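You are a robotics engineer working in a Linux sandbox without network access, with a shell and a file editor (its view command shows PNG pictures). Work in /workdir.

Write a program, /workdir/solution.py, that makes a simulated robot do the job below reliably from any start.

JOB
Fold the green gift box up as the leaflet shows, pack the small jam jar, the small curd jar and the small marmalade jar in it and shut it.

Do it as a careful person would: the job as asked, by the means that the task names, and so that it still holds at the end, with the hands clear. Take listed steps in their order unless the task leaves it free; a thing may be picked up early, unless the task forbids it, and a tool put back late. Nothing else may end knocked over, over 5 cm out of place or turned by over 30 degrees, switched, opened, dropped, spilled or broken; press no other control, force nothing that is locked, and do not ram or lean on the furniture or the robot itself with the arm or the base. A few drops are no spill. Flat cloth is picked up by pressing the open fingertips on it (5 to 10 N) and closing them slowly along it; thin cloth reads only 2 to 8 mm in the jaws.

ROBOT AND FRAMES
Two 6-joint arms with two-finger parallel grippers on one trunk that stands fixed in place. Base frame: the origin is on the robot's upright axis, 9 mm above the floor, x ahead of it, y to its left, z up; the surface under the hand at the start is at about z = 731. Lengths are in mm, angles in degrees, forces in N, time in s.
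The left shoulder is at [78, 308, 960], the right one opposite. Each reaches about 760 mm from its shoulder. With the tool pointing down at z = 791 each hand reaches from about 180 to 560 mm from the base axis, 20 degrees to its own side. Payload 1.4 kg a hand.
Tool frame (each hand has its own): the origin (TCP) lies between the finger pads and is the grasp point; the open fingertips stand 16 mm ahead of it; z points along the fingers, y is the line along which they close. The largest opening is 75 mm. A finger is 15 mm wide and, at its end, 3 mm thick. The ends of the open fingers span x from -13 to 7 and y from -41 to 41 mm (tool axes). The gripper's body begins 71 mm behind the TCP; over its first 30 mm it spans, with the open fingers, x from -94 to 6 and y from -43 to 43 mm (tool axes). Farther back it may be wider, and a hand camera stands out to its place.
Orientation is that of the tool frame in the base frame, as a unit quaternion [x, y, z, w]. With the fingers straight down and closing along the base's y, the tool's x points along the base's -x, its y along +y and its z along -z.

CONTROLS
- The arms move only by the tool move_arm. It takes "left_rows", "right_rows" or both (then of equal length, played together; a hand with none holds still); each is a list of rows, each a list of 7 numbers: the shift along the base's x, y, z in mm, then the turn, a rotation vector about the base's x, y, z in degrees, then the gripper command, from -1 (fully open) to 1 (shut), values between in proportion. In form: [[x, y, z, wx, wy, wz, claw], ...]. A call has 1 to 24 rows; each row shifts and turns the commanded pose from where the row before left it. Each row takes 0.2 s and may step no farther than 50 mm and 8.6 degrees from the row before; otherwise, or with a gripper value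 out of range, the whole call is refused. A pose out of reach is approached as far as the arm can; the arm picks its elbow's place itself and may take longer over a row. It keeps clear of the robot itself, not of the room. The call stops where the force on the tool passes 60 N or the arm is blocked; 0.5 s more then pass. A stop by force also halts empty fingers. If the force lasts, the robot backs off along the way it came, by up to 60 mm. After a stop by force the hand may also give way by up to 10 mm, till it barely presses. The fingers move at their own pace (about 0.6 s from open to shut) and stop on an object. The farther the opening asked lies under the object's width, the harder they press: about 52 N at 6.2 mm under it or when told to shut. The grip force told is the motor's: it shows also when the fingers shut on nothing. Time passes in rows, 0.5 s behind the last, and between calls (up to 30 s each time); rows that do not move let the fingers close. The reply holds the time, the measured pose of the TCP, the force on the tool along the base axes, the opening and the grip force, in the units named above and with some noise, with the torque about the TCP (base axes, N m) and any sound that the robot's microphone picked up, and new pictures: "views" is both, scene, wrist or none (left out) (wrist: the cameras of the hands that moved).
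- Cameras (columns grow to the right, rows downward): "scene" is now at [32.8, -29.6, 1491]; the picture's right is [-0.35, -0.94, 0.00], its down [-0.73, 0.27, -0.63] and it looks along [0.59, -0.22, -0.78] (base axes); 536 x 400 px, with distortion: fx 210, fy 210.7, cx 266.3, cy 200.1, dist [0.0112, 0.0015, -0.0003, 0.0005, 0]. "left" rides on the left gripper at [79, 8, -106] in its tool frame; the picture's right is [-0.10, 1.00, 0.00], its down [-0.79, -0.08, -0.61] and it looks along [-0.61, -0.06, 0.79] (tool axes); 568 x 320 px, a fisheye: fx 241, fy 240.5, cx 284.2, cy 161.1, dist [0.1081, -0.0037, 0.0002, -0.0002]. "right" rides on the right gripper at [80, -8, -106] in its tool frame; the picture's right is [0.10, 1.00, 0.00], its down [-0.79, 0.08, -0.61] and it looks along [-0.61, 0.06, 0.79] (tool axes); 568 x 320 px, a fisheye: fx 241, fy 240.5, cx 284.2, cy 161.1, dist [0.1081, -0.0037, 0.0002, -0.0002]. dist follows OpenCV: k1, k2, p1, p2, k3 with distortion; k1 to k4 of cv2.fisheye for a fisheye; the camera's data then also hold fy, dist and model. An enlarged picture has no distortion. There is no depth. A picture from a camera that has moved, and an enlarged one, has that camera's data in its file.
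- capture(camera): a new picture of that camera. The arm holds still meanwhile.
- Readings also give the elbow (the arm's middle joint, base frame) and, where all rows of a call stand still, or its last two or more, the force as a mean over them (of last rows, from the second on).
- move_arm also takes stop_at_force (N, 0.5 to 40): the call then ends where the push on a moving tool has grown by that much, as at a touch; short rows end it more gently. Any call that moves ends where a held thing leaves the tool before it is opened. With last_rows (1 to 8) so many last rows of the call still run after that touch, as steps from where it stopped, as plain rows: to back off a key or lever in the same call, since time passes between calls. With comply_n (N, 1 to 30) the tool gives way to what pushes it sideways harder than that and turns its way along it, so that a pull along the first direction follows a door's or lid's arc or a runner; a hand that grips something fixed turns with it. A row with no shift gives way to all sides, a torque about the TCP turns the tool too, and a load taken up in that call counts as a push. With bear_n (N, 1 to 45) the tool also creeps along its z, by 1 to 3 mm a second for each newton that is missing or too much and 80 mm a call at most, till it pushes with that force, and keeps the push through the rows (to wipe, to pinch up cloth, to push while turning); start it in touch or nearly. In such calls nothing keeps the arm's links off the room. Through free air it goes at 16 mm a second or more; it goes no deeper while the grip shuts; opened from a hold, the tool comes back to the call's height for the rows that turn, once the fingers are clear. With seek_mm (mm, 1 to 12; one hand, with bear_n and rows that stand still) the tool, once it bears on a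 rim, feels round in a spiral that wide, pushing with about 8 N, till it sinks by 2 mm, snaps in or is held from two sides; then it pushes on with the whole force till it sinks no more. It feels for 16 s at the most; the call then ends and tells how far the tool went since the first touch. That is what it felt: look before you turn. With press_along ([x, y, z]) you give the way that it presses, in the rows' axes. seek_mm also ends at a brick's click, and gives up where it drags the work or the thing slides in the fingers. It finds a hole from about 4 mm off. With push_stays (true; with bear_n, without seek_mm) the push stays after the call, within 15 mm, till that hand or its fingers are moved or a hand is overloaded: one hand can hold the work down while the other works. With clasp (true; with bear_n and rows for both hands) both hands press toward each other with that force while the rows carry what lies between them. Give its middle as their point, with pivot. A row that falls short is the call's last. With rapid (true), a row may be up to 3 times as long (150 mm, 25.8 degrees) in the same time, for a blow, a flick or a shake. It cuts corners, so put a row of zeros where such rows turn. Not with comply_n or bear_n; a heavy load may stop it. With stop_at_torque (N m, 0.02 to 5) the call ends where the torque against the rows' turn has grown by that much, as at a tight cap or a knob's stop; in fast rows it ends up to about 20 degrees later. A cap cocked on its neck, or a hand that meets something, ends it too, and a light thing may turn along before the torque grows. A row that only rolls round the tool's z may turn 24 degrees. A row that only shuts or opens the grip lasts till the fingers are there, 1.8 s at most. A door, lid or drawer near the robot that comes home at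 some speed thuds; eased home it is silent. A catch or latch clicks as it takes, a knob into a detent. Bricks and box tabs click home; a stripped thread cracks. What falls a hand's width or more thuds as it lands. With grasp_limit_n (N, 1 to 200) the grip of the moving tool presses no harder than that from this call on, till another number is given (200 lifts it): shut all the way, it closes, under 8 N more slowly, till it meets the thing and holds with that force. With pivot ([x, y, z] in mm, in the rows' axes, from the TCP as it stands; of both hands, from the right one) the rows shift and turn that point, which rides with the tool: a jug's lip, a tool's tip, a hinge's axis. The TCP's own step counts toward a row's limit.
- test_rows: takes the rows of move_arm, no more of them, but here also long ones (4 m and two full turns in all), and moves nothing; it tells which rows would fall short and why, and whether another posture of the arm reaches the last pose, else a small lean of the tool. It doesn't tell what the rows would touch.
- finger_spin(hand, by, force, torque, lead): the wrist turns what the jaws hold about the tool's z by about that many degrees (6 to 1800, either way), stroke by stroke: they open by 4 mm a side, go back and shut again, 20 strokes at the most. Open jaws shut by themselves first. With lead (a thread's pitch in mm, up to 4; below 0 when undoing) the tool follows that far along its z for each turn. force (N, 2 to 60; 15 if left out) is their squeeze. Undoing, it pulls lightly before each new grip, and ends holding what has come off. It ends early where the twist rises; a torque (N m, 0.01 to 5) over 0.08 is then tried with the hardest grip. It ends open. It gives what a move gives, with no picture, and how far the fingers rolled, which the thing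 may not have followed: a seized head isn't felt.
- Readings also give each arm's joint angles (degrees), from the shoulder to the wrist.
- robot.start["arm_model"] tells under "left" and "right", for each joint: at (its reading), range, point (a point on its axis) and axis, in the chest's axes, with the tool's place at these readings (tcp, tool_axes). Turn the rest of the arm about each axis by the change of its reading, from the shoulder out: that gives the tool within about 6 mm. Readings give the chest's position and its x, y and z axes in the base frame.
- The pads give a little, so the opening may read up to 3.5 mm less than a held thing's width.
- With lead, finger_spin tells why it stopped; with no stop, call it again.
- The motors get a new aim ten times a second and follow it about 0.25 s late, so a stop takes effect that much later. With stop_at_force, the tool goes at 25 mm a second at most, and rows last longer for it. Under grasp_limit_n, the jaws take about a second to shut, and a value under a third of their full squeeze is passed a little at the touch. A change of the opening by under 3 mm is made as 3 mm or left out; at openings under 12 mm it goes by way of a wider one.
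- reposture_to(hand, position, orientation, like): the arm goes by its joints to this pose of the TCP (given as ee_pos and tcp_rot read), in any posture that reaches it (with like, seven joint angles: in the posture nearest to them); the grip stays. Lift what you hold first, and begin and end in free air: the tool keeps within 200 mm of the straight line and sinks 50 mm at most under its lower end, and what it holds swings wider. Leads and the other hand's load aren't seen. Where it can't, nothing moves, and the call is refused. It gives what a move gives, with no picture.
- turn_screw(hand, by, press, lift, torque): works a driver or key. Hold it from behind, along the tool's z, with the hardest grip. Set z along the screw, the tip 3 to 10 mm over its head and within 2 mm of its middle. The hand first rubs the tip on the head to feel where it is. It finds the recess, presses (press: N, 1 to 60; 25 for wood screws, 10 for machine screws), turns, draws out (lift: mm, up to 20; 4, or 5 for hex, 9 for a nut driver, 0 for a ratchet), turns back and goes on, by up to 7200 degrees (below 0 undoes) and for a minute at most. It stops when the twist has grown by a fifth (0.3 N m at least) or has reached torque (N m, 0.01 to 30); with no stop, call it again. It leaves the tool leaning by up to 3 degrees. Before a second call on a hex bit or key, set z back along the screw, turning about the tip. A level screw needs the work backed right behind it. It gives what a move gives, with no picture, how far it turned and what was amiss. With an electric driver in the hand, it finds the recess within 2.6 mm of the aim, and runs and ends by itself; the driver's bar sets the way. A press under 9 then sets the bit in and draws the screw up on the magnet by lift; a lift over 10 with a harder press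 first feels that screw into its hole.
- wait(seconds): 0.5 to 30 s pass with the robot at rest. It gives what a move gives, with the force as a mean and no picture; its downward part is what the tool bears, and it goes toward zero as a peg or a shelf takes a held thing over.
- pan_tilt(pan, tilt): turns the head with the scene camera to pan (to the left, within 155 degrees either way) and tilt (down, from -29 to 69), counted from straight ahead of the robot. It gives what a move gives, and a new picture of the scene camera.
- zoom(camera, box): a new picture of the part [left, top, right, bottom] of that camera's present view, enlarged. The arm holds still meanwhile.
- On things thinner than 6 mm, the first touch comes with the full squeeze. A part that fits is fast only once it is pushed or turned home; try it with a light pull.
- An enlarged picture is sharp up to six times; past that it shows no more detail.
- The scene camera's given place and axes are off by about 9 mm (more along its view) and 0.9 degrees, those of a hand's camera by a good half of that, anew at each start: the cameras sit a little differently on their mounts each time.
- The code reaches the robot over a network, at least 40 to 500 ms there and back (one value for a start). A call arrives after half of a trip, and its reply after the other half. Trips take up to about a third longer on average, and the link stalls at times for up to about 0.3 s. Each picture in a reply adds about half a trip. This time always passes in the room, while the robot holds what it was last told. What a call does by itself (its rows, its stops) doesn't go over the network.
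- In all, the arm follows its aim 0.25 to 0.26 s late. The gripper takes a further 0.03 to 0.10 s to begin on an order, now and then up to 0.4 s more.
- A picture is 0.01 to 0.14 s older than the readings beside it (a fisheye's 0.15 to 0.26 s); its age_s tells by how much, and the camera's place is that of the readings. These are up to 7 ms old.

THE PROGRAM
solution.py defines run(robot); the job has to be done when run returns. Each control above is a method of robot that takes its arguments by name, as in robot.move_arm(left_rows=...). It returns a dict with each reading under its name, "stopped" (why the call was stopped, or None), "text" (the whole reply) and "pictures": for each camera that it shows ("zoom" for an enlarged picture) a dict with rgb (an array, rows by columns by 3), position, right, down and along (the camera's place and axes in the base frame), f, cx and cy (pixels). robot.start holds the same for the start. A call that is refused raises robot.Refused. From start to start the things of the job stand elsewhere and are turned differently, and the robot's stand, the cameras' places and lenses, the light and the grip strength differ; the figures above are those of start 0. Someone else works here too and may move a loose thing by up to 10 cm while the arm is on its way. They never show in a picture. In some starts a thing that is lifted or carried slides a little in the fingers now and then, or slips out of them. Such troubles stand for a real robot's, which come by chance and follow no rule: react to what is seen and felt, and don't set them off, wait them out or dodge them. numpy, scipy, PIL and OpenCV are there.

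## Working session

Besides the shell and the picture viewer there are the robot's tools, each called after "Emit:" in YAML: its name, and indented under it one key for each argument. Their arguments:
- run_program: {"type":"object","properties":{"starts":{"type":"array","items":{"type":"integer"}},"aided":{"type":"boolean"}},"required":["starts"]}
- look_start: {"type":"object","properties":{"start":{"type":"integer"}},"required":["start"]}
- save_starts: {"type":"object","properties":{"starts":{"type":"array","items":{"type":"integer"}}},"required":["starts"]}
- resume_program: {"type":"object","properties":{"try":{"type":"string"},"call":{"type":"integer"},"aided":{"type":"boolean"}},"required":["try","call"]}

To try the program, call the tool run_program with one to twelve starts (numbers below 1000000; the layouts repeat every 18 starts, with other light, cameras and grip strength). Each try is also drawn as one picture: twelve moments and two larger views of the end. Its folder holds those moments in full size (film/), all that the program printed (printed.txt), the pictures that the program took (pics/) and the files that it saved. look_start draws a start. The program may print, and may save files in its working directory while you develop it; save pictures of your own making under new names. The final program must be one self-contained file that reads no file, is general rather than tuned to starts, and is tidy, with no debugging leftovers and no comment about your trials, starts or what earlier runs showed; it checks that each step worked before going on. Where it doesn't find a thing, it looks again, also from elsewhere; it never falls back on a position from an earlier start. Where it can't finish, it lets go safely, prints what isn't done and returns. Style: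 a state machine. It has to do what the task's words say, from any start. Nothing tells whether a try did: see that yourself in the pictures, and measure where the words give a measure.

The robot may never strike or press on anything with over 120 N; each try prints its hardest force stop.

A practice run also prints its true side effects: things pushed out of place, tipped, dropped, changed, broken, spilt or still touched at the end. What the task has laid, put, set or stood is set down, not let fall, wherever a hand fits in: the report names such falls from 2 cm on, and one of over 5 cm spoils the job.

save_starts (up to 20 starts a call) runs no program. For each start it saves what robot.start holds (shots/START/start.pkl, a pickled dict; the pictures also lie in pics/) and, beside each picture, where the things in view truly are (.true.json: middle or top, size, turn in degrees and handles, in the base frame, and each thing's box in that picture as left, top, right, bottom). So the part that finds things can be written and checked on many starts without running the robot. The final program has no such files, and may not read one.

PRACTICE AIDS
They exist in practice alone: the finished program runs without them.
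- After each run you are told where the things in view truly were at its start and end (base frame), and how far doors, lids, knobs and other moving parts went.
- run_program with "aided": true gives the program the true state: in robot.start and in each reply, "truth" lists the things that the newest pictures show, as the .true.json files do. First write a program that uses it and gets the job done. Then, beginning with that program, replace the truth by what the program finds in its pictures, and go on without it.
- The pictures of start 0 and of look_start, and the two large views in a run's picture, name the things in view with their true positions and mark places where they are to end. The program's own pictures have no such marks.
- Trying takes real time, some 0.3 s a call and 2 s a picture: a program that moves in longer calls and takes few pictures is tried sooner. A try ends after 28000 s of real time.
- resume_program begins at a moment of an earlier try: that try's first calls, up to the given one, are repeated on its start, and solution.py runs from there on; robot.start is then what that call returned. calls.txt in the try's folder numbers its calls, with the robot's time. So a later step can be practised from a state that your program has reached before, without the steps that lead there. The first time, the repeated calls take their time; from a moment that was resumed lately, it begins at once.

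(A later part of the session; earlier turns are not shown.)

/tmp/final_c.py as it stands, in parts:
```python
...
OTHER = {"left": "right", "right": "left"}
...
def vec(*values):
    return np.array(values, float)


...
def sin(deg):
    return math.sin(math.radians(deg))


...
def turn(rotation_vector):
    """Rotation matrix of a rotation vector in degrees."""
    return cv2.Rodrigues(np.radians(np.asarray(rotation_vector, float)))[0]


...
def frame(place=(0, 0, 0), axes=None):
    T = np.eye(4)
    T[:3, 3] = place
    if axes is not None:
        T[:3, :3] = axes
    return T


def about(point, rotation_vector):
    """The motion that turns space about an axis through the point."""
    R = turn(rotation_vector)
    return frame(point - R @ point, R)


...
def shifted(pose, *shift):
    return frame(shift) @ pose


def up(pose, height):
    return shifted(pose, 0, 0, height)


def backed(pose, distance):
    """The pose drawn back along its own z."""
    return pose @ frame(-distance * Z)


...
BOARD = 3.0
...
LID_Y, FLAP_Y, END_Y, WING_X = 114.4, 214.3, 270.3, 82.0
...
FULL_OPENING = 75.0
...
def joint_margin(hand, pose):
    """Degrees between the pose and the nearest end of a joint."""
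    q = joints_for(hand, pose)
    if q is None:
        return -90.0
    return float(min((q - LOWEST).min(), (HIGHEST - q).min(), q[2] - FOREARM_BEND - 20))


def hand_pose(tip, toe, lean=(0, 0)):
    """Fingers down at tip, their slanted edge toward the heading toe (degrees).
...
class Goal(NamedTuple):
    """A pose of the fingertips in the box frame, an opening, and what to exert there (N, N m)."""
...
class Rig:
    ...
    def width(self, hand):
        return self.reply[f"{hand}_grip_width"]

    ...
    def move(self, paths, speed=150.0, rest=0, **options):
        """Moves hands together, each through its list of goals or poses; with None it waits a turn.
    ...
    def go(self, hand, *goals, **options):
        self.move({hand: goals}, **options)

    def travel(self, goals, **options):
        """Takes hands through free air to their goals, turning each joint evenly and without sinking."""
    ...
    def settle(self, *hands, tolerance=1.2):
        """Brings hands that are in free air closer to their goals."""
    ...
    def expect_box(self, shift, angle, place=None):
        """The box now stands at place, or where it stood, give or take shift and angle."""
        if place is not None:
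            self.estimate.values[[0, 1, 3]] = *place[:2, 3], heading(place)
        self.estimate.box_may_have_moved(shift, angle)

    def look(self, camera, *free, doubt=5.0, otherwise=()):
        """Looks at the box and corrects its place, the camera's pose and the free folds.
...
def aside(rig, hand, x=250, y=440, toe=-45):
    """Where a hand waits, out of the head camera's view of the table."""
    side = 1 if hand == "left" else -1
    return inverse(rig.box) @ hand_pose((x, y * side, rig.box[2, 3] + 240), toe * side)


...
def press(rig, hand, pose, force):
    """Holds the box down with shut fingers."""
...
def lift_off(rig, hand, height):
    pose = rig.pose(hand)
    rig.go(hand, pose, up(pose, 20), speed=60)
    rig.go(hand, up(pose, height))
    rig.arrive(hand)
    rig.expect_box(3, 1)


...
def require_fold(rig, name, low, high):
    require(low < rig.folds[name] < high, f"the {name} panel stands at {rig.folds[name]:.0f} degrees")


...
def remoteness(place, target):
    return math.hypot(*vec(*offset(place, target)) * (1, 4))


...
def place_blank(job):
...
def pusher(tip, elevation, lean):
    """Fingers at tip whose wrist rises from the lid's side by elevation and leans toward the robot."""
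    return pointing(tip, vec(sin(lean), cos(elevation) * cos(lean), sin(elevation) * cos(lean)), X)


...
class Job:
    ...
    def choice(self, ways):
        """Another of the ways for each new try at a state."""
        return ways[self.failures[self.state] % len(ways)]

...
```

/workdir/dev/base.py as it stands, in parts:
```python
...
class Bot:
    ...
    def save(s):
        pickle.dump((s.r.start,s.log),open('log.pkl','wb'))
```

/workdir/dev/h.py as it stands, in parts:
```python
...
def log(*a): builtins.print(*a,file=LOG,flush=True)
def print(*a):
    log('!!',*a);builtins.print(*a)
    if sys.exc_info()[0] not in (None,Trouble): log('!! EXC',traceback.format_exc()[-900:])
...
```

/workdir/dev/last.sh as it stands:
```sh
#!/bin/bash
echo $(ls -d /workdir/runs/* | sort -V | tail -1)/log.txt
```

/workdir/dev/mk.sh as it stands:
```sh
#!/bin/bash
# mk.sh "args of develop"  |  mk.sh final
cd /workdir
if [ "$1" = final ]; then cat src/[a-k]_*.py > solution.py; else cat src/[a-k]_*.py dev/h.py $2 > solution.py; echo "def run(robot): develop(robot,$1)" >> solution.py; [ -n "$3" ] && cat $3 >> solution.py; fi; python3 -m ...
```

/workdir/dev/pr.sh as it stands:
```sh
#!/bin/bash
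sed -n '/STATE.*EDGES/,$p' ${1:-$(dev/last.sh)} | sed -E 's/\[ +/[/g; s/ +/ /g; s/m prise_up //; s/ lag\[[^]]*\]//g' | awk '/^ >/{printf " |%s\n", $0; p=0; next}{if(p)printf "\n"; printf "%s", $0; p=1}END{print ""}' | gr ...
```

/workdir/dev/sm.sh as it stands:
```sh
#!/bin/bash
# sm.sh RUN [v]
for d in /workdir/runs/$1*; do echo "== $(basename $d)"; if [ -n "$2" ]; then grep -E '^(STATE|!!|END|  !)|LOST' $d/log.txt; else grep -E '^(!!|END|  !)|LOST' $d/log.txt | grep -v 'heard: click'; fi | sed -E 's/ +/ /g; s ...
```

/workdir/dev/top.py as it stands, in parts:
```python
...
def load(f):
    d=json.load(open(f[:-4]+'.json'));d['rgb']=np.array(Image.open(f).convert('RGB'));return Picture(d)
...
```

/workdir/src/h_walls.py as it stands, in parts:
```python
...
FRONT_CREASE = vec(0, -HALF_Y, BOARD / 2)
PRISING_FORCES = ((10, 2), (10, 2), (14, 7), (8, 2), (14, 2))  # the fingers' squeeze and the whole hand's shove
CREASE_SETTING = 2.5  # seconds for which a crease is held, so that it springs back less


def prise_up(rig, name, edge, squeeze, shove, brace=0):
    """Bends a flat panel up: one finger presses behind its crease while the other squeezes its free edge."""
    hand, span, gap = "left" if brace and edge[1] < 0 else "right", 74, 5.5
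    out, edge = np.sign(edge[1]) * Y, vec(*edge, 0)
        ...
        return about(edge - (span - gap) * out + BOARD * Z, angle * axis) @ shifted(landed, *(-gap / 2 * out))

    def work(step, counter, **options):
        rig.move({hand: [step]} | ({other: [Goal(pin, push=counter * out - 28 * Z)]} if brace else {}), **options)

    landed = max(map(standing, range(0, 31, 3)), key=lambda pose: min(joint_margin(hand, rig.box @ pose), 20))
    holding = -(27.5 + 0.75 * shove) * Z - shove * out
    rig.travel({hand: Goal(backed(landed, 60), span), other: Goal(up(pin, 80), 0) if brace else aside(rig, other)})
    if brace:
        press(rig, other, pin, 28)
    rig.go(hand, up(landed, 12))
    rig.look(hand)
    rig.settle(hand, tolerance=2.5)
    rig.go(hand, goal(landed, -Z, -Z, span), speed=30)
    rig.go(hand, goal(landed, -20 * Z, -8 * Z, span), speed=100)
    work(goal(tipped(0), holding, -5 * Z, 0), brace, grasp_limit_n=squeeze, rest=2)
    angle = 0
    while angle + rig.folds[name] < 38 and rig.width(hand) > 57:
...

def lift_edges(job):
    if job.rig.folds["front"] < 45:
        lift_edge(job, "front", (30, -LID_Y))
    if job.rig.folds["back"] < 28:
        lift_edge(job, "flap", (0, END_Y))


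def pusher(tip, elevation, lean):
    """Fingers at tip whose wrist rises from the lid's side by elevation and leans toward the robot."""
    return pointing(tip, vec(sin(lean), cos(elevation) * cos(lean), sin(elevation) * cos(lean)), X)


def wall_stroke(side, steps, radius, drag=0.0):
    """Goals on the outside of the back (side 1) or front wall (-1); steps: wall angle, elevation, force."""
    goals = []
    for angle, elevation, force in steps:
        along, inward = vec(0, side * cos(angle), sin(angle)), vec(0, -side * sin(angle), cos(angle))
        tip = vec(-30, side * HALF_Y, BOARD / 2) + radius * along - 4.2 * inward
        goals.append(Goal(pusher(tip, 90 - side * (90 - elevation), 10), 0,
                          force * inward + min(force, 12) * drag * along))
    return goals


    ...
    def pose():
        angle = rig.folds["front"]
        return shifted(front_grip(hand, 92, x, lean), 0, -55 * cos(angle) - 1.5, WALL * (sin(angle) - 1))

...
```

Emit:
resume_program:
  try: "188_start149"
  call: 117
  aided: true

```text
start 149: the program ran to its end; ended at 212 s after 66 calls; force stops 0; side effects: none; picture: runs/191_start149/film.png
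truly, at the start (base frame, mm): green gift box middle [425.0, 128.0, 737.0], turned 39.0 degrees; small jam jar middle [357.0, 434.0, 755.0], turned 6.0 degrees; green gift box inside top [422.0, 131.0, 738.0], turned 39.0 degrees; small curd jar middle [539.0, 411.0, 755.0], turned 66.0 degrees; small marmalade jar middle [448.0, -106.0, 755.0], turned -112.0 degrees; green gift box left inner wall middle [274.0, 7.0, 737.0], turned to -0.0 degrees (shut 90.0, open 0.0); green gift box left wall top middle [300.0, 28.0, 737.0], turned to -0.0 degrees (shut 90.0, open 0.0); green gift box left outer wall middle [327.0, 50.0, 737.0], turned to -0.0 degrees (shut 90.0, open 0.0); green gift box left front ear middle [388.0, -6.0, 737.0], turned to -0.0 degrees (shut 90.0, open 0.0); green gift box left back ear middle [286.0, 121.0, 737.0], turned to 0.0 degrees (shut 90.0, open 0.0); green gift box tuck flap middle [273.0, 317.0, 737.0], turned to -0.0 degrees (shut 90.0, open 0.0); green gift box lid middle [321.0, 256.0, 737.0], turned to -0.0 degrees (shut 90.0, open 0.0); green gift box left lid wing middle [240.0, 190.0, 737.0], turned to 0.0 degrees (shut 90.0, open 0.0); green gift box right lid wing middle [403.0, 322.0, 737.0], turned to 0.0 degrees (shut 90.0, open 0.0); green gift box front wall middle [477.0, 64.0, 737.0], turned to 0.0 degrees (shut 90.0, open 0.0); green gift box back wall middle [372.0, 193.0, 737.0], turned to -0.0 degrees (shut 90.0, open 0.0)
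truly, at the end (base frame, mm): green gift box middle [399.0, 1.0, 737.0], turned -175.0 degrees; green gift box inside top [399.0, -3.0, 738.0], turned -175.0 degrees; small marmalade jar middle [628.0, -276.0, 755.0], turned -138.0 degrees; green gift box tuck flap middle [421.0, -240.0, 744.0], turned to 13.9 degrees (shut 90.0, open 0.0); green gift box back wall middle [407.0, -82.0, 737.0], turned to -0.0 degrees (shut 90.0, open 0.0); green gift box lid middle [414.0, -163.0, 737.0], turned to 0.0 degrees (shut 90.0, open 0.0); green gift box right back ear middle [294.0, -91.0, 737.0], turned to 0.2 degrees (shut 90.0, open 0.0); green gift box left back ear middle [519.0, -70.0, 737.0], turned to 0.0 degrees (shut 90.0, open 0.0); green gift box right outer wall middle [274.0, -11.0, 737.0], turned to 0.0 degrees (shut 90.0, open 0.0); green gift box left lid wing middle [519.0, -153.0, 737.0], turned to 0.1 degrees (shut 90.0, open 0.0); green gift box front wall middle [391.0, 82.0, 744.0], turned to 13.6 degrees (shut 90.0, open 0.0); green gift box right lid wing middle [310.0, -173.0, 737.0], turned to 0.1 degrees (shut 90.0, open 0.0); green gift box left outer wall middle [523.0, 12.0, 737.0], turned to 0.0 degrees (shut 90.0, open 0.0); green gift box right wall top middle [240.0, -14.0, 737.0], turned to 0.1 degrees (shut 90.0, open 0.0); green gift box right front ear middle [279.0, 70.0, 744.0], turned to 0.1 degrees (shut 90.0, open 0.0); green gift box left wall top middle [558.0, 16.0, 737.0], turned to 0.0 degrees (shut 90.0, open 0.0)
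truly, parts that move: green gift box left inner wall turns from 90 (shut) to 0 (open) degrees: -0 at the start, -0 to -0 on the way, -0 at the end; green gift box left wall top turns from 90 (shut) to 0 (open) degrees: -0 at the start, -0 to -0 on the way, 0 at the end; green gift box left outer wall turns from 90 (shut) to 0 (open) degrees: -0 at the start, -0 to -0 on the way, 0 at the end; green gift box left front ear turns from 90 (shut) to 0 (open) degrees: -0 at the start, -0 to 0.4 on the way, 0.4 at the end; green gift box left back ear turns from 90 (shut) to 0 (open) degrees: 0 at the start, 0 to 0 on the way, 0 at the end; green gift box tuck flap turns from 90 (shut) to 0 (open) degrees: -0 at the start, -0 to 34.9 on the way, 13.9 at the end; green gift box lid turns from 90 (shut) to 0 (open) degrees: -0 at the start, -0 to -0 on the way, 0 at the end; green gift box left lid wing turns from 90 (shut) to 0 (open) degrees: 0 at the start, 0 to 0.1 on the way, 0.1 at the end
```

```bash
cd /workdir && cp /tmp/final_c.py solution.py; dev/pr.sh | head -48
```

```text
STATE 117 EDGES box 399 0 -174 
== front (16, 8, 6)
 133 L[29 -88 -3] F[0 -2 -27] w74.0 | > 134 box 399 1 -174 
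 135 L[31 -82 -6] F[0 3 -36] w66.3 R[41 82 -5] F[1 -4 -24] w0.0 | > 136 box 399 2 -174 
 137 L[30 -80 3] F[-1 2 -29] w66.0 | > 138 box 399 2 -174 front=9
 139 L[31 -77 8] F[-1 2 -28] w65.6 | > 140 box 399 2 -174 front=17
 141 L[32 -76 12] F[0 3 -28] w62.7 | > 142 box 399 2 -174 front=26
 143 L[33 -75 15] F[-1 3 -28] w59.3 | > 144 box 399 2 -174 front=33
 145 L[33 -73 17] F[-1 4 -27] w59.3 | > 146 box 399 1 -174 front=36
 147 L[31 -82 24] F[0 0 -10] w74.3 R[40 86 -6] F[0 1 -25] w0.0 | > 148 box 399 1 -174 front=14
 153 look prise_up l #2 341/360 err[-4.3 2.4] -0.6 front=13/14
== flap (16, 8, 6)
 165 R[3 239 -6] F[0 2 -25] w74.5 | > 166 box 400 0 -174 front=14
 167 R[7 234 -11] F[1 -2 -33] w69.4 L[0 67 -6] F[1 6 -27] w0.0 | > 168 box 400 -2 -175 front=14
 169 R[3 232 -1] F[0 -1 -26] w68.9 | > 170 box 400 -2 -175 flap=10 front=14
 171 R[2 229 3] F[0 -2 -25] w68.2 | > 172 box 400 -2 -175 flap=20 front=14
 173 R[2 227 7] F[0 -2 -25] w67.2 | > 174 box 400 -2 -175 flap=29 front=14
 175 R[1 229 9] F[0 -4 -24] w56.1 | > 176 box 400 -2 -175 flap=34 front=14
 177 R[2 243 20] F[0 -1 -8] w74.5 L[1 63 -9] F[1 0 -27] w0.0 | > 178 box 400 -2 -175 flap=14 front=14
 183 look prise_up r #5 220/225 err[-6.8 -1. ] 0.0 flap=15/14
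STATE 183 FRONT box 399 1 -175 flap=14 front=14
END 183 State.FRONT box 399 1 -175 flap=14 front=14 cpu 3
```

```bash
cd /workdir && grep -h ' plan ' runs/1[5-7]*/log.txt 2>/dev/null | sed -E 's/\[ +/[/g; s/ +/ /g' | awk '{print $2,$3,$4}' | sort | uniq -c | sort -k2 | awk '{printf "%s %s %s; ",$2,$3,$4}' | cut -c1-900; echo; sed -n '/^def remoteness/,/^def /p' src/g_plan.py | head -5; python3 - <<'E'
import sys;sys.path.insert(0,'/tmp')
from final_c import *
for x in (360,400,440,480,510):
  for y,h in ((0,-175),(-45,-175),(40,-190),(0,-160)):
    box=frame((x,y,735),turn(h*Z));row=[]
    for edge,hand in ((vec(30,-LID_Y,0),'left'),(vec(0,END_Y,0),'right')):
        out=np.sign(edge[1])*Y;axis=np.cross(out,Z)
        def standing(lean):
            level = up(about(edge, lean * Y) @ hand_pose(edge + (5.5-37) * out, 180), 6 * sin(lean))
            return about(edge + 5.5 * out, -2.4 * axis) @ level
        m=max(joint_margin(hand,box@standing(l)) for l in range(0,31,3))
        def pm(l):
            p=pusher(edge-195*out+4*Z,90+29*out[1],l)
            return round(min(joint_margin(OTHER[hand],box@q) for q in (p,up(p,80),backed(up(p,14),70))))
        row+=[round(m),[pm(l) for l in (0,6,12,20)]]
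    print(x,y,h,*row)
E
```

```text
[395. 0.] -175; [405. 0.] -175; [415. 0.] -175; [435. 0.] -175; [445. 0.] -172; 

def remoteness(place, target):
    return math.hypot(*vec(*offset(place, target)) * (1, 4))


def possible_slides(table, blank, target, style):
360 0 -175 61 [55, 51, 43, 31] 60 [56, 62, 62, 54]
360 -45 -175 64 [51, 49, 41, 30] 60 [45, 52, 58, 58]
360 40 -190 60 [47, 40, 34, 26] 51 [53, 62, 60, 49]
360 0 -160 60 [39, 49, 58, 46] 67 [56, 53, 51, 47]
400 0 -175 64 [49, 60, 52, 41] 63 [43, 51, 58, 62]
400 -45 -175 67 [46, 57, 51, 39] 64 [31, 40, 48, 56]
400 40 -190 64 [57, 49, 42, 34] 59 [45, 54, 63, 57]
400 0 -160 62 [32, 43, 55, 57] 70 [50, 56, 54, 51]
440 0 -175 68 [43, 55, 62, 51] 68 [27, 38, 47, 56]
440 -45 -175 70 [40, 52, 60, 49] 68 [11, 25, 35, 45]
440 40 -190 68 [61, 59, 51, 42] 62 [28, 41, 51, 63]
440 0 -160 63 [23, 36, 49, 58] 71 [36, 43, 49, 54]
480 0 -175 70 [36, 48, 59, 61] 71 [1, 20, 32, 44]
480 -45 -175 68 [33, 46, 57, 60] 70 [-90, -1, 17, 32]
480 40 -190 69 [55, 63, 61, 51] 66 [2, 23, 37, 51]
480 0 -160 65 [0, 25, 39, 54] 57 [16, 27, 35, 44]
510 0 -175 69 [24, 38, 49, 62] 70 [-90, -4, 17, 33]
510 -45 -175 60 [26, 40, 52, 62] 71 [-90, -90, -8, 18]
510 40 -190 69 [45, 54, 62, 59] 70 [-90, 1, 22, 40]
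510 0 -160 65 [-90, 3, 24, 43] 46 [-90, 9, 22, 33]
```

```bash
cd /workdir && python3 - <<'E'
p='src/h_walls.py';s=open(p).read()
pusher=s[s.index('def pusher'):s.index('def wall_stroke')]
s=s.replace(pusher,'')
a=s.index('PRISING_FORCES =');b=s.index('def lift_edges')
s=s[:a]+'''CREASE_SETTING = 2.5  # seconds for which a crease is held, so that it springs back less
# The fingers' squeeze, the whole hand's shove, and the other hand's push against that shove.
PRISING_FORCES = ((10, 2, 0), (10, 2, 0), (16, 8, 6), (19, 11, 8), (14, 7, 0), (8, 2, 0), (14, 2, 0))


'''+pusher+'''def prise_up(rig, name, edge, squeeze, shove, brace):
    """Bends a flat panel up: one finger presses behind its crease while the other squeezes its free edge.

    A stiff crease takes a shove that would slide the blank, unless the other hand braces it from behind.
    """
    out, edge, span, gap = np.sign(edge[1]) * Y, vec(*edge, 0), 74, 5.5
    hand = "left" if brace and out[1] < 0 else "right"
    other, axis, pin = OTHER[hand], np.cross(out, Z), pusher(edge - 195 * out + 4 * Z, 90 + 29 * out[1], 14)

    def standing(lean):
        level = up(about(edge, lean * Y) @ hand_pose(edge + (gap - span / 2) * out, 180), 6 * sin(lean))
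        return about(edge + gap * out, -2.4 * axis) @ level

    def goal(pose, inner, outer, opening):
        arm = pose[:3, 1] * np.sign(pose[:3, 1] @ out) * span / 2000
        return Goal(pose, opening, inner + outer, np.cross(arm, outer - inner))

    def tipped(angle):
        return about(edge - (span - gap) * out + BOARD * Z, angle * axis) @ shifted(landed, *(-gap / 2 * out))

    def bracing(force):
        return {other: [Goal(pin, push=force * out - 28 * Z)]} if brace else {}

    landed = max(map(standing, range(0, 31, 3)), key=lambda pose: min(joint_margin(hand, rig.box @ pose), 20))
    holding = -(27.5 + 0.75 * shove) * Z - shove * out
    rig.travel({hand: Goal(backed(landed, 60), span), other: Goal(up(pin, 80), 0) if brace else aside(rig, other)})
    if brace:
        press(rig, other, pin, 28)
    rig.go(hand, up(landed, 12))
    rig.look(hand)
    rig.settle(hand, tolerance=2.5)
    rig.go(hand, goal(landed, -Z, -Z, span), speed=30)
    rig.go(hand, goal(landed, -20 * Z, -8 * Z, span), speed=100)
    rig.move({hand: [goal(tipped(0), holding, -5 * Z, 0)]} | bracing(brace), grasp_limit_n=squeeze, rest=2)
    angle = 0
    while angle + rig.folds[name] < 38 and rig.width(hand) > 57:
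        angle += 8
        rig.go(hand, goal(tipped(angle), holding, 4 * Z, 0), speed=40)
    rig.move({hand: [goal(tipped(angle), -10 * Z, 0 * Z, FULL_OPENING)]} | bracing(0), rest=1, grasp_limit_n=200)
    rig.go(hand, tipped(angle), backed(tipped(angle), 25), backed(landed, 80))
    if brace:
        lift_off(rig, other, 80)
    rig.folds[name] = 12
    rig.expect_box(8, 2)
    rig.look(hand, name, doubt=6)


def lift_edge(job, name, edge):
    """Each stroke leaves the edge higher, and so gives the next one a better hold. After a slip the forces change."""
    rig, slips = job.rig, job.choice((0, 2, 4))
    for _ in range(8):
        before = rig.folds[name]
        if before < 13:
            prise_up(rig, name, edge, *PRISING_FORCES[slips % len(PRISING_FORCES)])
            slips += rig.folds[name] < max(before + 1, 4)
        if remoteness(rig.box, job.plan.sideways) > 60:
            place_blank(job)
    require_fold(rig, name, 11, 105)


'''+s[b:]
# the limit is lifted only once the fingers are open, as before, and for both hands
old=s[s.index("    rig.move({hand: [goal(tipped(angle), -10 * Z"):s.index("    if brace:\n        lift_off")]
s=s.replace(old,'''    rig.move({hand: [goal(tipped(angle), -10 * Z, 0 * Z, FULL_OPENING)]} | bracing(0), rest=1)
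    rig.move({hand: [tipped(angle), backed(tipped(angle), 25), backed(landed, 80)]} | bracing(0), grasp_limit_n=200)
''')
open(p,'w').write(s)
E
cat > /tmp/x.py <<'E'
_prise=prise_up
def prise_up(rig,name,edge,*f):
    log('STATE == prise',name,f);_prise(rig,name,edge,*f)
E
dev/mk.sh "resume=('188_start149',117),most=10" /tmp/x.py
```

```text
(no output)
```

Emit:
resume_program:
  try: "188_start149"
  call: 117
  aided: true

```text
start 149: the program ran to its end; ended at 1462 s after 590 calls; force stops 0; side effects: none; picture: runs/192_start149/film.png
truly, at the start (base frame, mm): green gift box middle [425.0, 128.0, 737.0], turned 39.0 degrees; small jam jar middle [357.0, 434.0, 755.0], turned 6.0 degrees; green gift box inside top [422.0, 131.0, 738.0], turned 39.0 degrees; small curd jar middle [539.0, 411.0, 755.0], turned 66.0 degrees; small marmalade jar middle [448.0, -106.0, 755.0], turned -112.0 degrees; green gift box left inner wall middle [274.0, 7.0, 737.0], turned to -0.0 degrees (shut 90.0, open 0.0); green gift box left wall top middle [300.0, 28.0, 737.0], turned to -0.0 degrees (shut 90.0, open 0.0); green gift box left outer wall middle [327.0, 50.0, 737.0], turned to -0.0 degrees (shut 90.0, open 0.0); green gift box left front ear middle [388.0, -6.0, 737.0], turned to -0.0 degrees (shut 90.0, open 0.0); green gift box left back ear middle [286.0, 121.0, 737.0], turned to 0.0 degrees (shut 90.0, open 0.0); green gift box tuck flap middle [273.0, 317.0, 737.0], turned to -0.0 degrees (shut 90.0, open 0.0); green gift box lid middle [321.0, 256.0, 737.0], turned to -0.0 degrees (shut 90.0, open 0.0); green gift box left lid wing middle [240.0, 190.0, 737.0], turned to 0.0 degrees (shut 90.0, open 0.0); green gift box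 right lid wing middle [403.0, 322.0, 737.0], turned to 0.0 degrees (shut 90.0, open 0.0); green gift box front wall middle [477.0, 64.0, 737.0], turned to 0.0 degrees (shut 90.0, open 0.0); green gift box back wall middle [372.0, 193.0, 737.0], turned to -0.0 degrees (shut 90.0, open 0.0)
truly, at the end (base frame, mm): green gift box middle [420.0, 22.0, 737.0], turned -88.0 degrees; small jam jar middle [423.0, 75.0, 758.0], turned -104.0 degrees; green gift box inside top [424.0, 22.0, 738.0], turned -88.0 degrees; small curd jar middle [416.0, 16.0, 758.0], turned -33.0 degrees; small marmalade jar middle [425.0, -41.0, 758.0], turned -53.0 degrees; green gift box left lid wing middle [433.0, 104.0, 841.0], turned to 90.0 degrees (shut 90.0, open 0.0); green gift box tuck flap middle [417.0, 22.0, 900.0], turned to 64.5 degrees (shut 90.0, open 0.0); green gift box left wall top middle [417.0, 112.0, 800.0], turned to 93.9 degrees (shut 90.0, open 0.0); green gift box lid middle [458.0, 23.0, 848.0], turned to 16.1 degrees (shut 90.0, open 0.0); green gift box left outer wall middle [417.0, 115.0, 769.0], turned to 89.6 degrees (shut 90.0, open 0.0); green gift box left inner wall middle [417.0, 108.0, 769.0], turned to 85.4 degrees (shut 90.0, open 0.0); green gift box front wall middle [369.0, 20.0, 768.0], turned to 90.2 degrees (shut 90.0, open 0.0); green gift box back wall middle [472.0, 24.0, 768.0], turned to 89.8 degrees (shut 90.0, open 0.0); green gift box right lid wing middle [440.0, -62.0, 841.0], turned to 83.2 degrees (shut 90.0, open 0.0); green gift box right wall top middle [424.0, -68.0, 800.0], turned to 93.7 degrees (shut 90.0, open 0.0); green gift box right inner wall middle [424.0, -65.0, 769.0], turned to 85.6 degrees (shut 90.0, open 0.0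)
truly, parts that move: green gift box left inner wall turns from 90 (shut) to 0 (open) degrees: -0 at the start, -0 to 108.6 on the way, 85.4 at the end; green gift box left wall top turns from 90 (shut) to 0 (open) degrees: -0 at the start, -0 to 93.9 on the way, 93.9 at the end; green gift box left outer wall turns from 90 (shut) to 0 (open) degrees: -0 at the start, -0 to 90.4 on the way, 89.6 at the end; green gift box left front ear turns from 90 (shut) to 0 (open) degrees: -0 at the start, -77.8 to 171.9 on the way, 89.4 at the end; green gift box left back ear turns from 90 (shut) to 0 (open) degrees: 0 at the start, -42.7 to 157.6 on the way, 89.4 at the end; green gift box tuck flap turns from 90 (shut) to 0 (open) degrees: -0 at the start, -0 to 126.3 on the way, 64.5 at the end; green gift box lid turns from 90 (shut) to 0 (open) degrees: -0 at the start, -60.4 to 57.1 on the way, 16.1 at the end; green gift box left lid wing turns from 90 (shut) to 0 (open) degrees: 0 at the start, -4 to 151.4 on the way, 90 at the end
Trying to lower the lid with its wings inside: the lid panel stands at 36 degrees.
Trying to lower the lid with its wings inside: the lid panel stands at 26 degrees.
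Trying to lower the lid with its wings inside: the right hand can't reach its place.
Trying to lower the lid with its wings inside: the right hand can't reach its place.
Trying to lower the lid with its wings inside: the right hand can't reach its place.
Trying to lower the lid with its wings inside: the right hand can't reach its place.
```

```bash
cd /workdir && cp /tmp/final_c.py solution.py; dev/sm.sh 192 v | cut -c1-130
```

```text
== 192_start149
STATE 117 EDGES box 399 0 -174 
STATE == prise front (10, 2, 0)
STATE == prise front (10, 2, 0)
STATE == prise front (16, 8, 6)
STATE == prise front (16, 8, 6)
STATE == prise flap (10, 2, 0)
STATE == prise flap (10, 2, 0)
STATE == prise flap (16, 8, 6)
STATE 227 FRONT box 387 -23 -174 flap=14 front=20
STATE 244 BACK box 387 -26 -174 front=86 lfe=-38 rfe=-38
STATE 266 TURN box 389 -22 -174 front=79 flap=10 back=85 lid=-37 lfe=-34 lbe=-37 rfe=-34 rbe=-37
STATE 276 EARS box 430 -1 -90 front=84 rfe=-34 lid=-36 back=82 rbe=-33 lfe=-34 flap=10
STATE 324 SIDES box 432 -2 -90 lbe=81 rfe=90 front=68 lfe=90 rbe=87 back=63
STATE 355 LEFT_ROLL box 428 -4 -89 rfe=90 lt=2 front=87 rbe=87 ro=36 lo=36 lfe=90 lbe=81
 ! 393 heard: click
STATE 396 RIGHT_ROLL box 417 -16 -84 lt=93 li=86 lo=90 lfe=89 lbe=89 lid=-36 front=88
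 ! 409 heard: click
STATE 425 PACK box 415 -16 -84 rt=94 ri=86 ro=90 rfe=89 rbe=89 lid=-36 lt=93 front=89 back=89 lo=90 flap=10 jam[357, 434, 755] cur
STATE 509 WINGS box 415 -16 -84 rt=94 rfe=89 ro=90 ri=86 lt=93 lfe=89 rbe=89 jam[417, 36, 758] cur[411, -16, 758] mar[425, -70, 75
STATE 519 FLAP box 414 -16 -83 lw=53 rw=54 rt=94 lt=93 flap=10 lbe=89 rbe=89 ro=90 lo=90 lid=-39 ri=86
STATE 533 LID box 416 -19 -84 rw=54 lw=53 rt=94 lt=93 ro=90 rfe=89 lo=90 ri=86 lfe=89 li=86 rbe=90
!! lower the lid with its wings inside: the lid panel stands at 36 degrees.
STATE 572 RECOVER box 381 -29 -101 rw=81 rt=94 flap=64 lid=13 ro=90 ri=86 rbe=90 rfe=90 lw=90 back=91 front=91
STATE 579 TURN box 381 -29 -101 rw=81 lw=90 rt=94 lt=93 ro=90 lo=90 ri=86 li=86 flap=64 lid=13 front=91
STATE 591 LID box 426 3 -89 rw=81 flap=65 rt=94 lid=6 front=89 ri=86 ro=90 lw=90 back=90 lt=93 lfe=89
!! lower the lid with its wings inside: the lid panel stands at 26 degrees.
STATE 627 RECOVER box 420 12 -87 flap=64 lw=90 lt=94 lid=25 rw=83 lo=90 li=85 lfe=90 rt=94 front=90 back=91
STATE 634 TURN box 420 12 -87 rw=83 lw=90 lt=94 rt=94 lo=90 ro=90 lfe=90 li=85 ri=86 flap=64 lid=25
STATE 634 LID box 420 12 -87 rw=83 lw=90 lt=94 rt=94 lo=90 ro=90 lfe=90 li=85 ri=86 flap=64 lid=25
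!! lower the lid with its wings inside: the right hand can't reach its place.
STATE 647 RECOVER box 420 15 -88 lw=90 flap=64 lt=94 lid=21 lo=90 li=85 front=90 back=90 rw=83 rt=94 ri=86
STATE 654 TURN box 420 15 -88 rw=83 lw=90 lt=94 rt=94 ro=90 lo=90 lfe=90 li=85 ri=86 flap=64 lid=21
STATE 654 LID box 420 15 -88 rw=83 lw=90 lt=94 rt=94 ro=90 lo=90 lfe=90 li=85 ri=86 flap=64 lid=21
!! lower the lid with its wings inside: the right hand can't reach its place.
STATE 667 RECOVER box 421 16 -88 lw=90 flap=64 lt=94 lid=19 lo=90 li=85 lfe=89 front=90 back=90 rw=83 rt=94
STATE 674 TURN box 421 16 -88 rw=83 lw=90 lt=94 rt=94 lo=90 ro=90 lfe=89 li=85 ri=86 flap=64 lid=19
STATE 674 LID box 421 16 -88 rw=83 lw=90 lt=94 rt=94 lo=90 ro=90 lfe=89 li=85 ri=86 flap=64 lid=19
!! lower the lid with its wings inside: the right hand can't reach its place.
STATE 687 RECOVER box 421 19 -88 lw=90 flap=64 lt=94 lid=16 lo=90 li=85 lfe=89 front=90 back=90 rw=83 rt=94
STATE 694 TURN box 421 19 -88 lw=90 rw=83 lt=94 rt=94 lo=90 lfe=89 ro=90 li=85 ri=86 flap=64 lid=16
STATE 694 LID box 421 19 -88 lw=90 rw=83 lt=94 rt=94 lo=90 lfe=89 ro=90 li=85 ri=86 flap=64 lid=16
!! lower the lid with its wings inside: the right hand can't reach its place.
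END 707 None box 420 22 -88 lw=90 flap=64 lt=94 lid=16 lo=90 li=85 front=90 back=90 rw=83 rt=94 ri=86 cpu 317
```

```bash
cd /workdir && cp src/h_walls.py /tmp/h_d.py && sed -n '/^def wings_inside/,/^def tuck_flap/p' src/j_lid.py; grep -n 'LID_PLACES =' -A2 src/j_lid.py; grep -n '^def ' src/j_lid.py
```

```text
69:LID_PLACES = [dict(lid=38, flap=62), dict(lid=56, flap=52), dict(lid=72, flap=103), dict(lid=81, flap=98),
70-              dict(lid=91, flap=88)]
71-
5:def lid_frames(lid, **folds):
9:def fold_wings(job):
39:def fold_flap(job):
73:def look_at_lid(rig):
82:def lid_corner(hand, lid, lean, x, gap, span, inward=0.0, closing=0.0, rise=33, lever=63):
90:def hold_end(rig, hand):
97:def clamping(hand, lid, down):
102:def clamp_wing(rig, hand):
110:def unclamp_wing(rig, hand, lid, lean):
116:def lead_wings_in(rig, hand, other):
140:def lower_lid(job):
171:def astride_flap(lid, flap, reach, behind, closing=0.0, folding=0.0, span=None):
183:def raise_lid(rig, hand):
195:def flap_edge(rig):
199:def is_tucked(rig):
204:def tuck_flap(job):
243:def press_lid(job):
```

```bash
cd /workdir && sed -n '/^STATE 533/,/^STATE 647/p' runs/192_start149/log.txt | sed -E 's/\[ +/[/g; s/ +/ /g; s/ (rt|lt|ro|lo|ri|li|lfe|rfe|lbe|rbe|front|back)=[-0-9/]+//g' | grep -vE 'm (release|search_box|let_go|pinch_front|turn_box|lift_off)|look (pinch_front|turn_box)' | cut -c1-135
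```

```text
STATE 533 LID box 416 -19 -84 rw=54 lw=53
 534 m lower_lid L[-191 -15 139] lag[1 0 1] F[0 0 1] w0.0 R[191 -15 140] lag[-1 0 0] F[0 0 0] w36.0
 535 m press L[-87 -5 78] lag[-1 1 2] F[0 0 0] w0.0
 536 look press l #92 265/274 err[-7.9 -1.3] -0.4
 537 m press L[-88 -2 65] lag[0 -2 1] F[1 0 -2] w0.0
 538 m press L[-93 -3 60] lag[5 -1 6] F[1 -1 -25] w0.0
 539 m clamp_wing R[165 54 129] lag[0 0 -1] F[0 0 0] w45.1
 540 look clamp_wing r #94 162/180 err[-9.1 -0.1] -0.4 lid=-10/-11 rw=54/54
 541 m clamp_wing R[56 48 124] lag[-4 -8 3] F[-3 -2 -2] w25.5
 542 m unclamp_wing R[190 -15 139] lag[0 0 1] F[0 0 0] w45.6
 543 look unclamp_wing r #95 256/290 err[-7.9 2. ] 1.0 lid=-10/-11 rw=73/72
 546 m lead_wings_in L[-190 -14 139] lag[0 -1 1] F[-1 0 1] w0.0
 551 m hold_front R[47 -57 35] lag[-2 5 4] F[1 0 -12] w2.6
 552 m clamp_wing L[-164 57 126] lag[0 0 2] F[0 1 0] w46.1
 553 look clamp_wing l #97 135/150 err[-7.2 1.7] -0.2 lid=-11/-11 lw=53/53
 554 m clamp_wing L[-52 42 122] lag[0 -2 6] F[1 0 -1] w24.8
 558 m clamp_wing R[166 44 128] lag[-1 0 -1] F[-1 1 0] w45.6
 559 look clamp_wing r #98 160/174 err[-6.7 2.7] -0.3 lid=-4/-3 rw=72/72
 560 m clamp_wing R[52 42 122] lag[0 -2 5] F[-1 -1 -1] w25.2
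 561 look lead_wings_in r #99 151/171 err[-8.9 3.6] -0.3 lid=-7/-7 rw=148/136
 562 m lead_wings_in L[-52 -6 82] lag[0 0 7] F[0 -1 -1] w24.8 R[53 -7 83] lag[-1 1 7] F[-1 -1 -2] w25.3
 563 m unclamp_wing L[-190 -11 142] lag[0 -4 -2] F[0 0 0] w45.6
 564 look unclamp_wing l #100 149/174 err[-8.7 -2.6] -0.1 lid=36/36 lw=88/90 rw=148/137
!! Trying to lower the lid with its wings inside: the lid panel stands at 36 degrees.
STATE 572 RECOVER box 381 -29 -101 rw=81 flap=64 lid=13 lw=90
 575 look search_box s #101 379/399 err[-5.6 -0.4] -0.4 lid=14 lw=90/90 rw=81/81
 576 m look_at_lid L[-189 -16 136] lag[-1 1 4] F[0 0 0] w59.5 R[191 -15 141] lag[-1 0 -1] F[-1 0 -1] w75.0
 577 m look_at_lid L[-151 -25 41] lag[1 0 -1] F[1 0 0] w74.5
 578 look look_at_lid l #107 209/229 err[-6.3 0.5] -0.3 lid=12/13 flap=64
 579 m look_at_lid L[-191 -12 143] lag[1 -3 -3] F[0 0 0] w74.5
STATE 579 TURN box 381 -29 -101 rw=81 lw=90 flap=64 lid=13
 580 m drag_box L[-436 -214 241] lag[1 1 -1] F[0 0 2] w74.5
 581 m drag_box R[30 19 241] lag[0 1 -1] F[0 0 -1] w75.0
 586 m drag_box R[6 -33 42] lag[-6 6 5] F[0 0 1] w2.6
 587 m drag_box R[2 -30 43] lag[-2 3 4] F[0 0 2] w2.6
 588 m drag_box R[1 -29 44] lag[-1 2 3] F[0 0 3] w2.6
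STATE 591 LID box 426 3 -89 rw=81 flap=65 lid=6 lw=90
 592 m lower_lid L[-188 -17 140] lag[-2 2 0] F[1 0 -1] w74.5 R[189 -16 140] lag[1 1 0] F[0 0 1] w30.4
 597 m hold_front R[47 -58 35] lag[-2 6 4] F[1 0 -12] w2.4
 598 m clamp_wing L[-164 37 127] lag[0 -2 -1] F[0 0 1] w47.4
 599 look clamp_wing l #118 105/107 err[-6. 2.5] -0.3 lid=4/4 lw=90/90
 600 m clamp_wing L[-51 37 122] lag[-1 3 5] F[2 1 -1] w25.3
 604 m clamp_wing R[165 45 128] lag[-1 -2 -1] F[0 0 0] w45.4
 605 look clamp_wing r #119 142/161 err[-6.4 2.5] -0.3 lid=2/4 rw=80/80
 606 m clamp_wing R[52 41 125] lag[0 0 2] F[-2 0 -2] w24.7
 607 look lead_wings_in r #120 134/153 err[-7. 2.5] 0.2 lid=4/5 rw=148/140
 608 m lead_wings_in L[-51 -7 82] lag[-1 1 8] F[-1 -1 0] w25.3 R[51 -7 82] lag[1 1 7] F[0 -1 -1] w24.8
 609 m unclamp_wing L[-190 -11 143] lag[0 -4 -3] F[0 0 0] w45.7
 610 look unclamp_wing l #121 117/163 err[-7.8 -1.7] -0.6 lid=51/51 lw=86/90 rw=148/141
 611 m press L[-88 -6 80] lag[0 2 0] F[0 0 -1] w0.0
 612 look press l #123 158/209 err[-6.6 -1.5] -0.4 rw=148/140
 613 m press L[-89 -6 66] lag[1 2 0] F[2 0 -4] w0.0
 614 m press L[-94 -8 60] lag[6 4 6] F[1 0 -26] w0.0
 615 m lower_lid R[72 -12 80] lag[4 -13 -14] F[-2 0 -9] w70.6
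 616 m lower_lid R[189 -15 140] lag[1 0 0] F[0 0 0] w70.2
 617 look lower_lid r #124 225/266 err[-7.8 2.9] 0.1 lid=26/25 flap=64/64 rw=86/83
!! Trying to lower the lid with its wings inside: the lid panel stands at 26 degrees.
STATE 627 RECOVER box 420 12 -87 flap=64 lw=90 lid=25 rw=83
 630 look search_box s #125 264/287 err[-4.8 -0. ] -0.5 lid=26
 631 m look_at_lid L[-190 -13 140] lag[0 -2 0] F[1 0 -1] w13.9 R[190 -15 141] lag[0 0 -1] F[-1 1 -2] w75.0
 632 m look_at_lid R[150 -26 40] lag[0 1 0] F[0 1 0] w75.0
 633 look look_at_lid r #131 250/272 err[-6.5 0.7] -0.6 lid=24 flap=65
 634 m look_at_lid R[189 -14 139] lag[1 -1 1] F[1 -1 2] w75.0
STATE 634 TURN box 420 12 -87 rw=83 lw=90 flap=64 lid=25
STATE 634 LID box 420 12 -87 rw=83 lw=90 flap=64 lid=25
 635 m lower_lid L[-189 -15 138] lag[-1 0 2] F[0 0 0] w13.9 R[189 -13 140] lag[1 -2 0] F[1 -1 1] w75.0
 636 m press L[-88 -6 83] lag[0 2 -3] F[2 0 -3] w0.0
 637 look press l #137 254/303 err[-6.9 -0.4] -0.5
 638 m press L[-92 -6 65] lag[4 2 1] F[2 0 -4] w0.0
 639 m press L[-96 -7 60] lag[8 3 6] F[2 0 -27] w0.0
 639 m lower_lid R[188 -12 140] lag[-23 54 -13] F[1 -1 1] w75.0
!! Trying to lower the lid with its wings inside: the right hand can't reach its place.
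STATE 647 RECOVER box 420 15 -88 lw=90 flap=64 lid=21 rw=83
```

```bash
cd /workdir && sed -n '69,170p' src/j_lid.py; grep -n -A4 'def wings_inside' src/*.py; python3 - <<'E'
import pickle,sys
sys.path.insert(0,'/tmp')
import numpy as np
from PIL import Image
L=pickle.load(open('runs/192_start149/looks.pkl','rb'))
ims=[Image.fromarray(L[k]['pic']['rgb']).resize((568,320)) for k in (100,121,123,124)]
W=Image.new('RGB',(1136,640))
for i,m in enumerate(ims): W.paste(m,(568*(i%2),320*(i//2)))
W.save('view/lid192.png')
E
```

```text
LID_PLACES = [dict(lid=38, flap=62), dict(lid=56, flap=52), dict(lid=72, flap=103), dict(lid=81, flap=98),
              dict(lid=91, flap=88)]


def look_at_lid(rig):
    """Seen from low beside the box, the lid stands out against what is behind it."""
    hand = "left" if heading(rig.box) < -98 else "right"
    rig.travel({side: beside(side) for side in HANDS})
    rig.travel({hand: Goal(sided(hand, hand_pose((150, -25, 40), 90, (66, -20))), FULL_OPENING)})
    rig.look(hand, "lid", "flap", doubt=6, otherwise=LID_PLACES)
    rig.travel({hand: beside(hand)})


def lid_corner(hand, lid, lean, x, gap, span, inward=0.0, closing=0.0, rise=33, lever=63):
    """One finger behind the lid, the other on the outside of its wing. The wrist can't follow the lid far back."""
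    tip = vec(x, LID_Y + lever, -gap)
    T = lid_frames(lid)["lid"] @ about(tip, max(0, -12 - lid) * X + lean * Y)
    pose = T @ pointing(tip + span / 2 * Z, vec(cos(rise), sin(rise), 0), Y)
    return sided(hand, Goal(pose, span, -vec(inward, closing * cos(lid), closing * sin(lid))))


def hold_end(rig, hand):
    press(rig, hand, sided(hand, hand_pose((88, -4, 66), 70, (26, -8))), 26)


WAY_OVER_WING = ((0, 125, 13, 46), (5, 68, 9, 46, 2), (8, 52, 5, 36, 2), (8, 50, 0, 25, 1.5))


def clamping(hand, lid, down):
    goal = lid_corner(hand, lid, *WAY_OVER_WING[-1])
    return goal._replace(push=goal.push - down * Z)


def clamp_wing(rig, hand):
    """Folds a wing so far over that its spring clamps the lid between the fingers."""
    rig.go(hand, beside(hand), lid_corner(hand, rig.folds["lid"], -2, 165, 11, 46))
    rig.look(hand, "lid", f"{hand} wing", doubt=4)
    rig.go(hand, *[lid_corner(hand, rig.folds["lid"], *step) for step in WAY_OVER_WING], clamping(hand, 2, 2), speed=80)
    rig.folds.update({f"{hand} wing": 148, "lid": 0})


def unclamp_wing(rig, hand, lid, lean):
    rig.go(hand, *[lid_corner(hand, lid, lean, *step[1:4]) for step in WAY_OVER_WING[-2::-1]], beside(hand), speed=80)
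    rig.folds.update({f"{hand} wing": 85, "lid": lid - 5})
    rig.look(hand, "lid", f"{hand} wing", doubt=6)


def lead_wings_in(rig, hand, other):
    """Both hands clamp their wings and lead them into the box; the other hand then lets go.

    The wing that is clamped last is softened first, since it would else shove the box into the first clamp.
    """
    if rig.folds[f"{hand} wing"] < 70:
        hold_end(rig, other)
        clamp_wing(rig, hand)
        unclamp_wing(rig, hand, 0, 5)
        lift_off(rig, other, 60)
        rig.go(other, beside(other))
    hold_front(rig, hand)
    clamp_wing(rig, other)
    let_go(rig, hand)
    clamp_wing(rig, hand)
    rig.expect_box(8, 2)
    rig.look(hand, "lid")
    require(abs(rig.lag(hand)[0]) < 16, "the box has slid out of a clamp")
    rig.move({side: [clamping(side, lid, 3) for lid in (2, 18, 34, 50, 64, 64, 64, 58)] for side in HANDS}, speed=60)
    rig.expect_box(10, 3)
    unclamp_wing(rig, other, 50, 20)
    require_fold(rig, f"{other} wing", 80, 110)


def lower_lid(job):
    """With the wings inside, one hand holds the box while the other creases the lid, which would else spring open."""
    rig, hand, other = job.rig, "right", "left"

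    def over_lid(lid):
        return [(lid, 45, 140, 33, 70, 0, 0, 28), (lid, 50, 70, 9, 70, 0, 0, 28, 80)]

    if wings_inside(rig) and rig.folds["lid"] > 28:
        return
    rig.travel({side: beside(side) for side in HANDS})
    if wings_inside(rig):
        way_in = over_lid(rig.folds["lid"] - 5)
    else:
        lead_wings_in(rig, hand, other)
        require_fold(rig, "lid", job.choice((42, 40, 34, 30)), 75)
        lid = np.clip(rig.folds["lid"] + 3, 38, 48)
        lever = carry(inverse(lid_frames(lid)["lid"]), rig.pose(hand)[:3, 3])[1] - LID_Y
        way_in = [(lid, 20, 56, 2, 38, 1, 2.2, 33, lever), (lid - 2, 45, 60, 3, 62, 0, 1.6, 30, 76)]
    hold_end(rig, other)
    creasing = [(48, 55, 48, 3, 70, 0, 1.6, 28, 88), (78, 55, 48, 3, 70, 0, job.choice((3.3, 4.5, 6)), 22, 76)]
    rig.go(hand, *[lid_corner(hand, *step) for step in way_in + creasing], speed=80, rest=2)
    rig.go(hand, *[lid_corner(hand, *step) for step in ((52, 55, 56, 7, 70, 0, 0, 25, 78), *over_lid(42)[::-1])],
           beside(hand), speed=80)
    rig.folds.update({f"{hand} wing": 88, "lid": 40})
    rig.expect_box(4, 2)
    rig.look(hand, "lid", "flap", f"{hand} wing", doubt=6)
    lift_off(rig, other, 60)
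    require(wings_inside(rig), "a wing has stayed outside")
    require_fold(rig, "lid", 28, 100)


src/f_hands.py:82:def wings_inside(rig):
src/f_hands.py-83-    return rig.folds["lid"] > 12 and all(80 < rig.folds[f"{hand} wing"] < 110 for hand in HANDS)
src/f_hands.py-84-
src/f_hands.py-85-
src/f_hands.py-86-def search_box(rig, camera, shapes):
```

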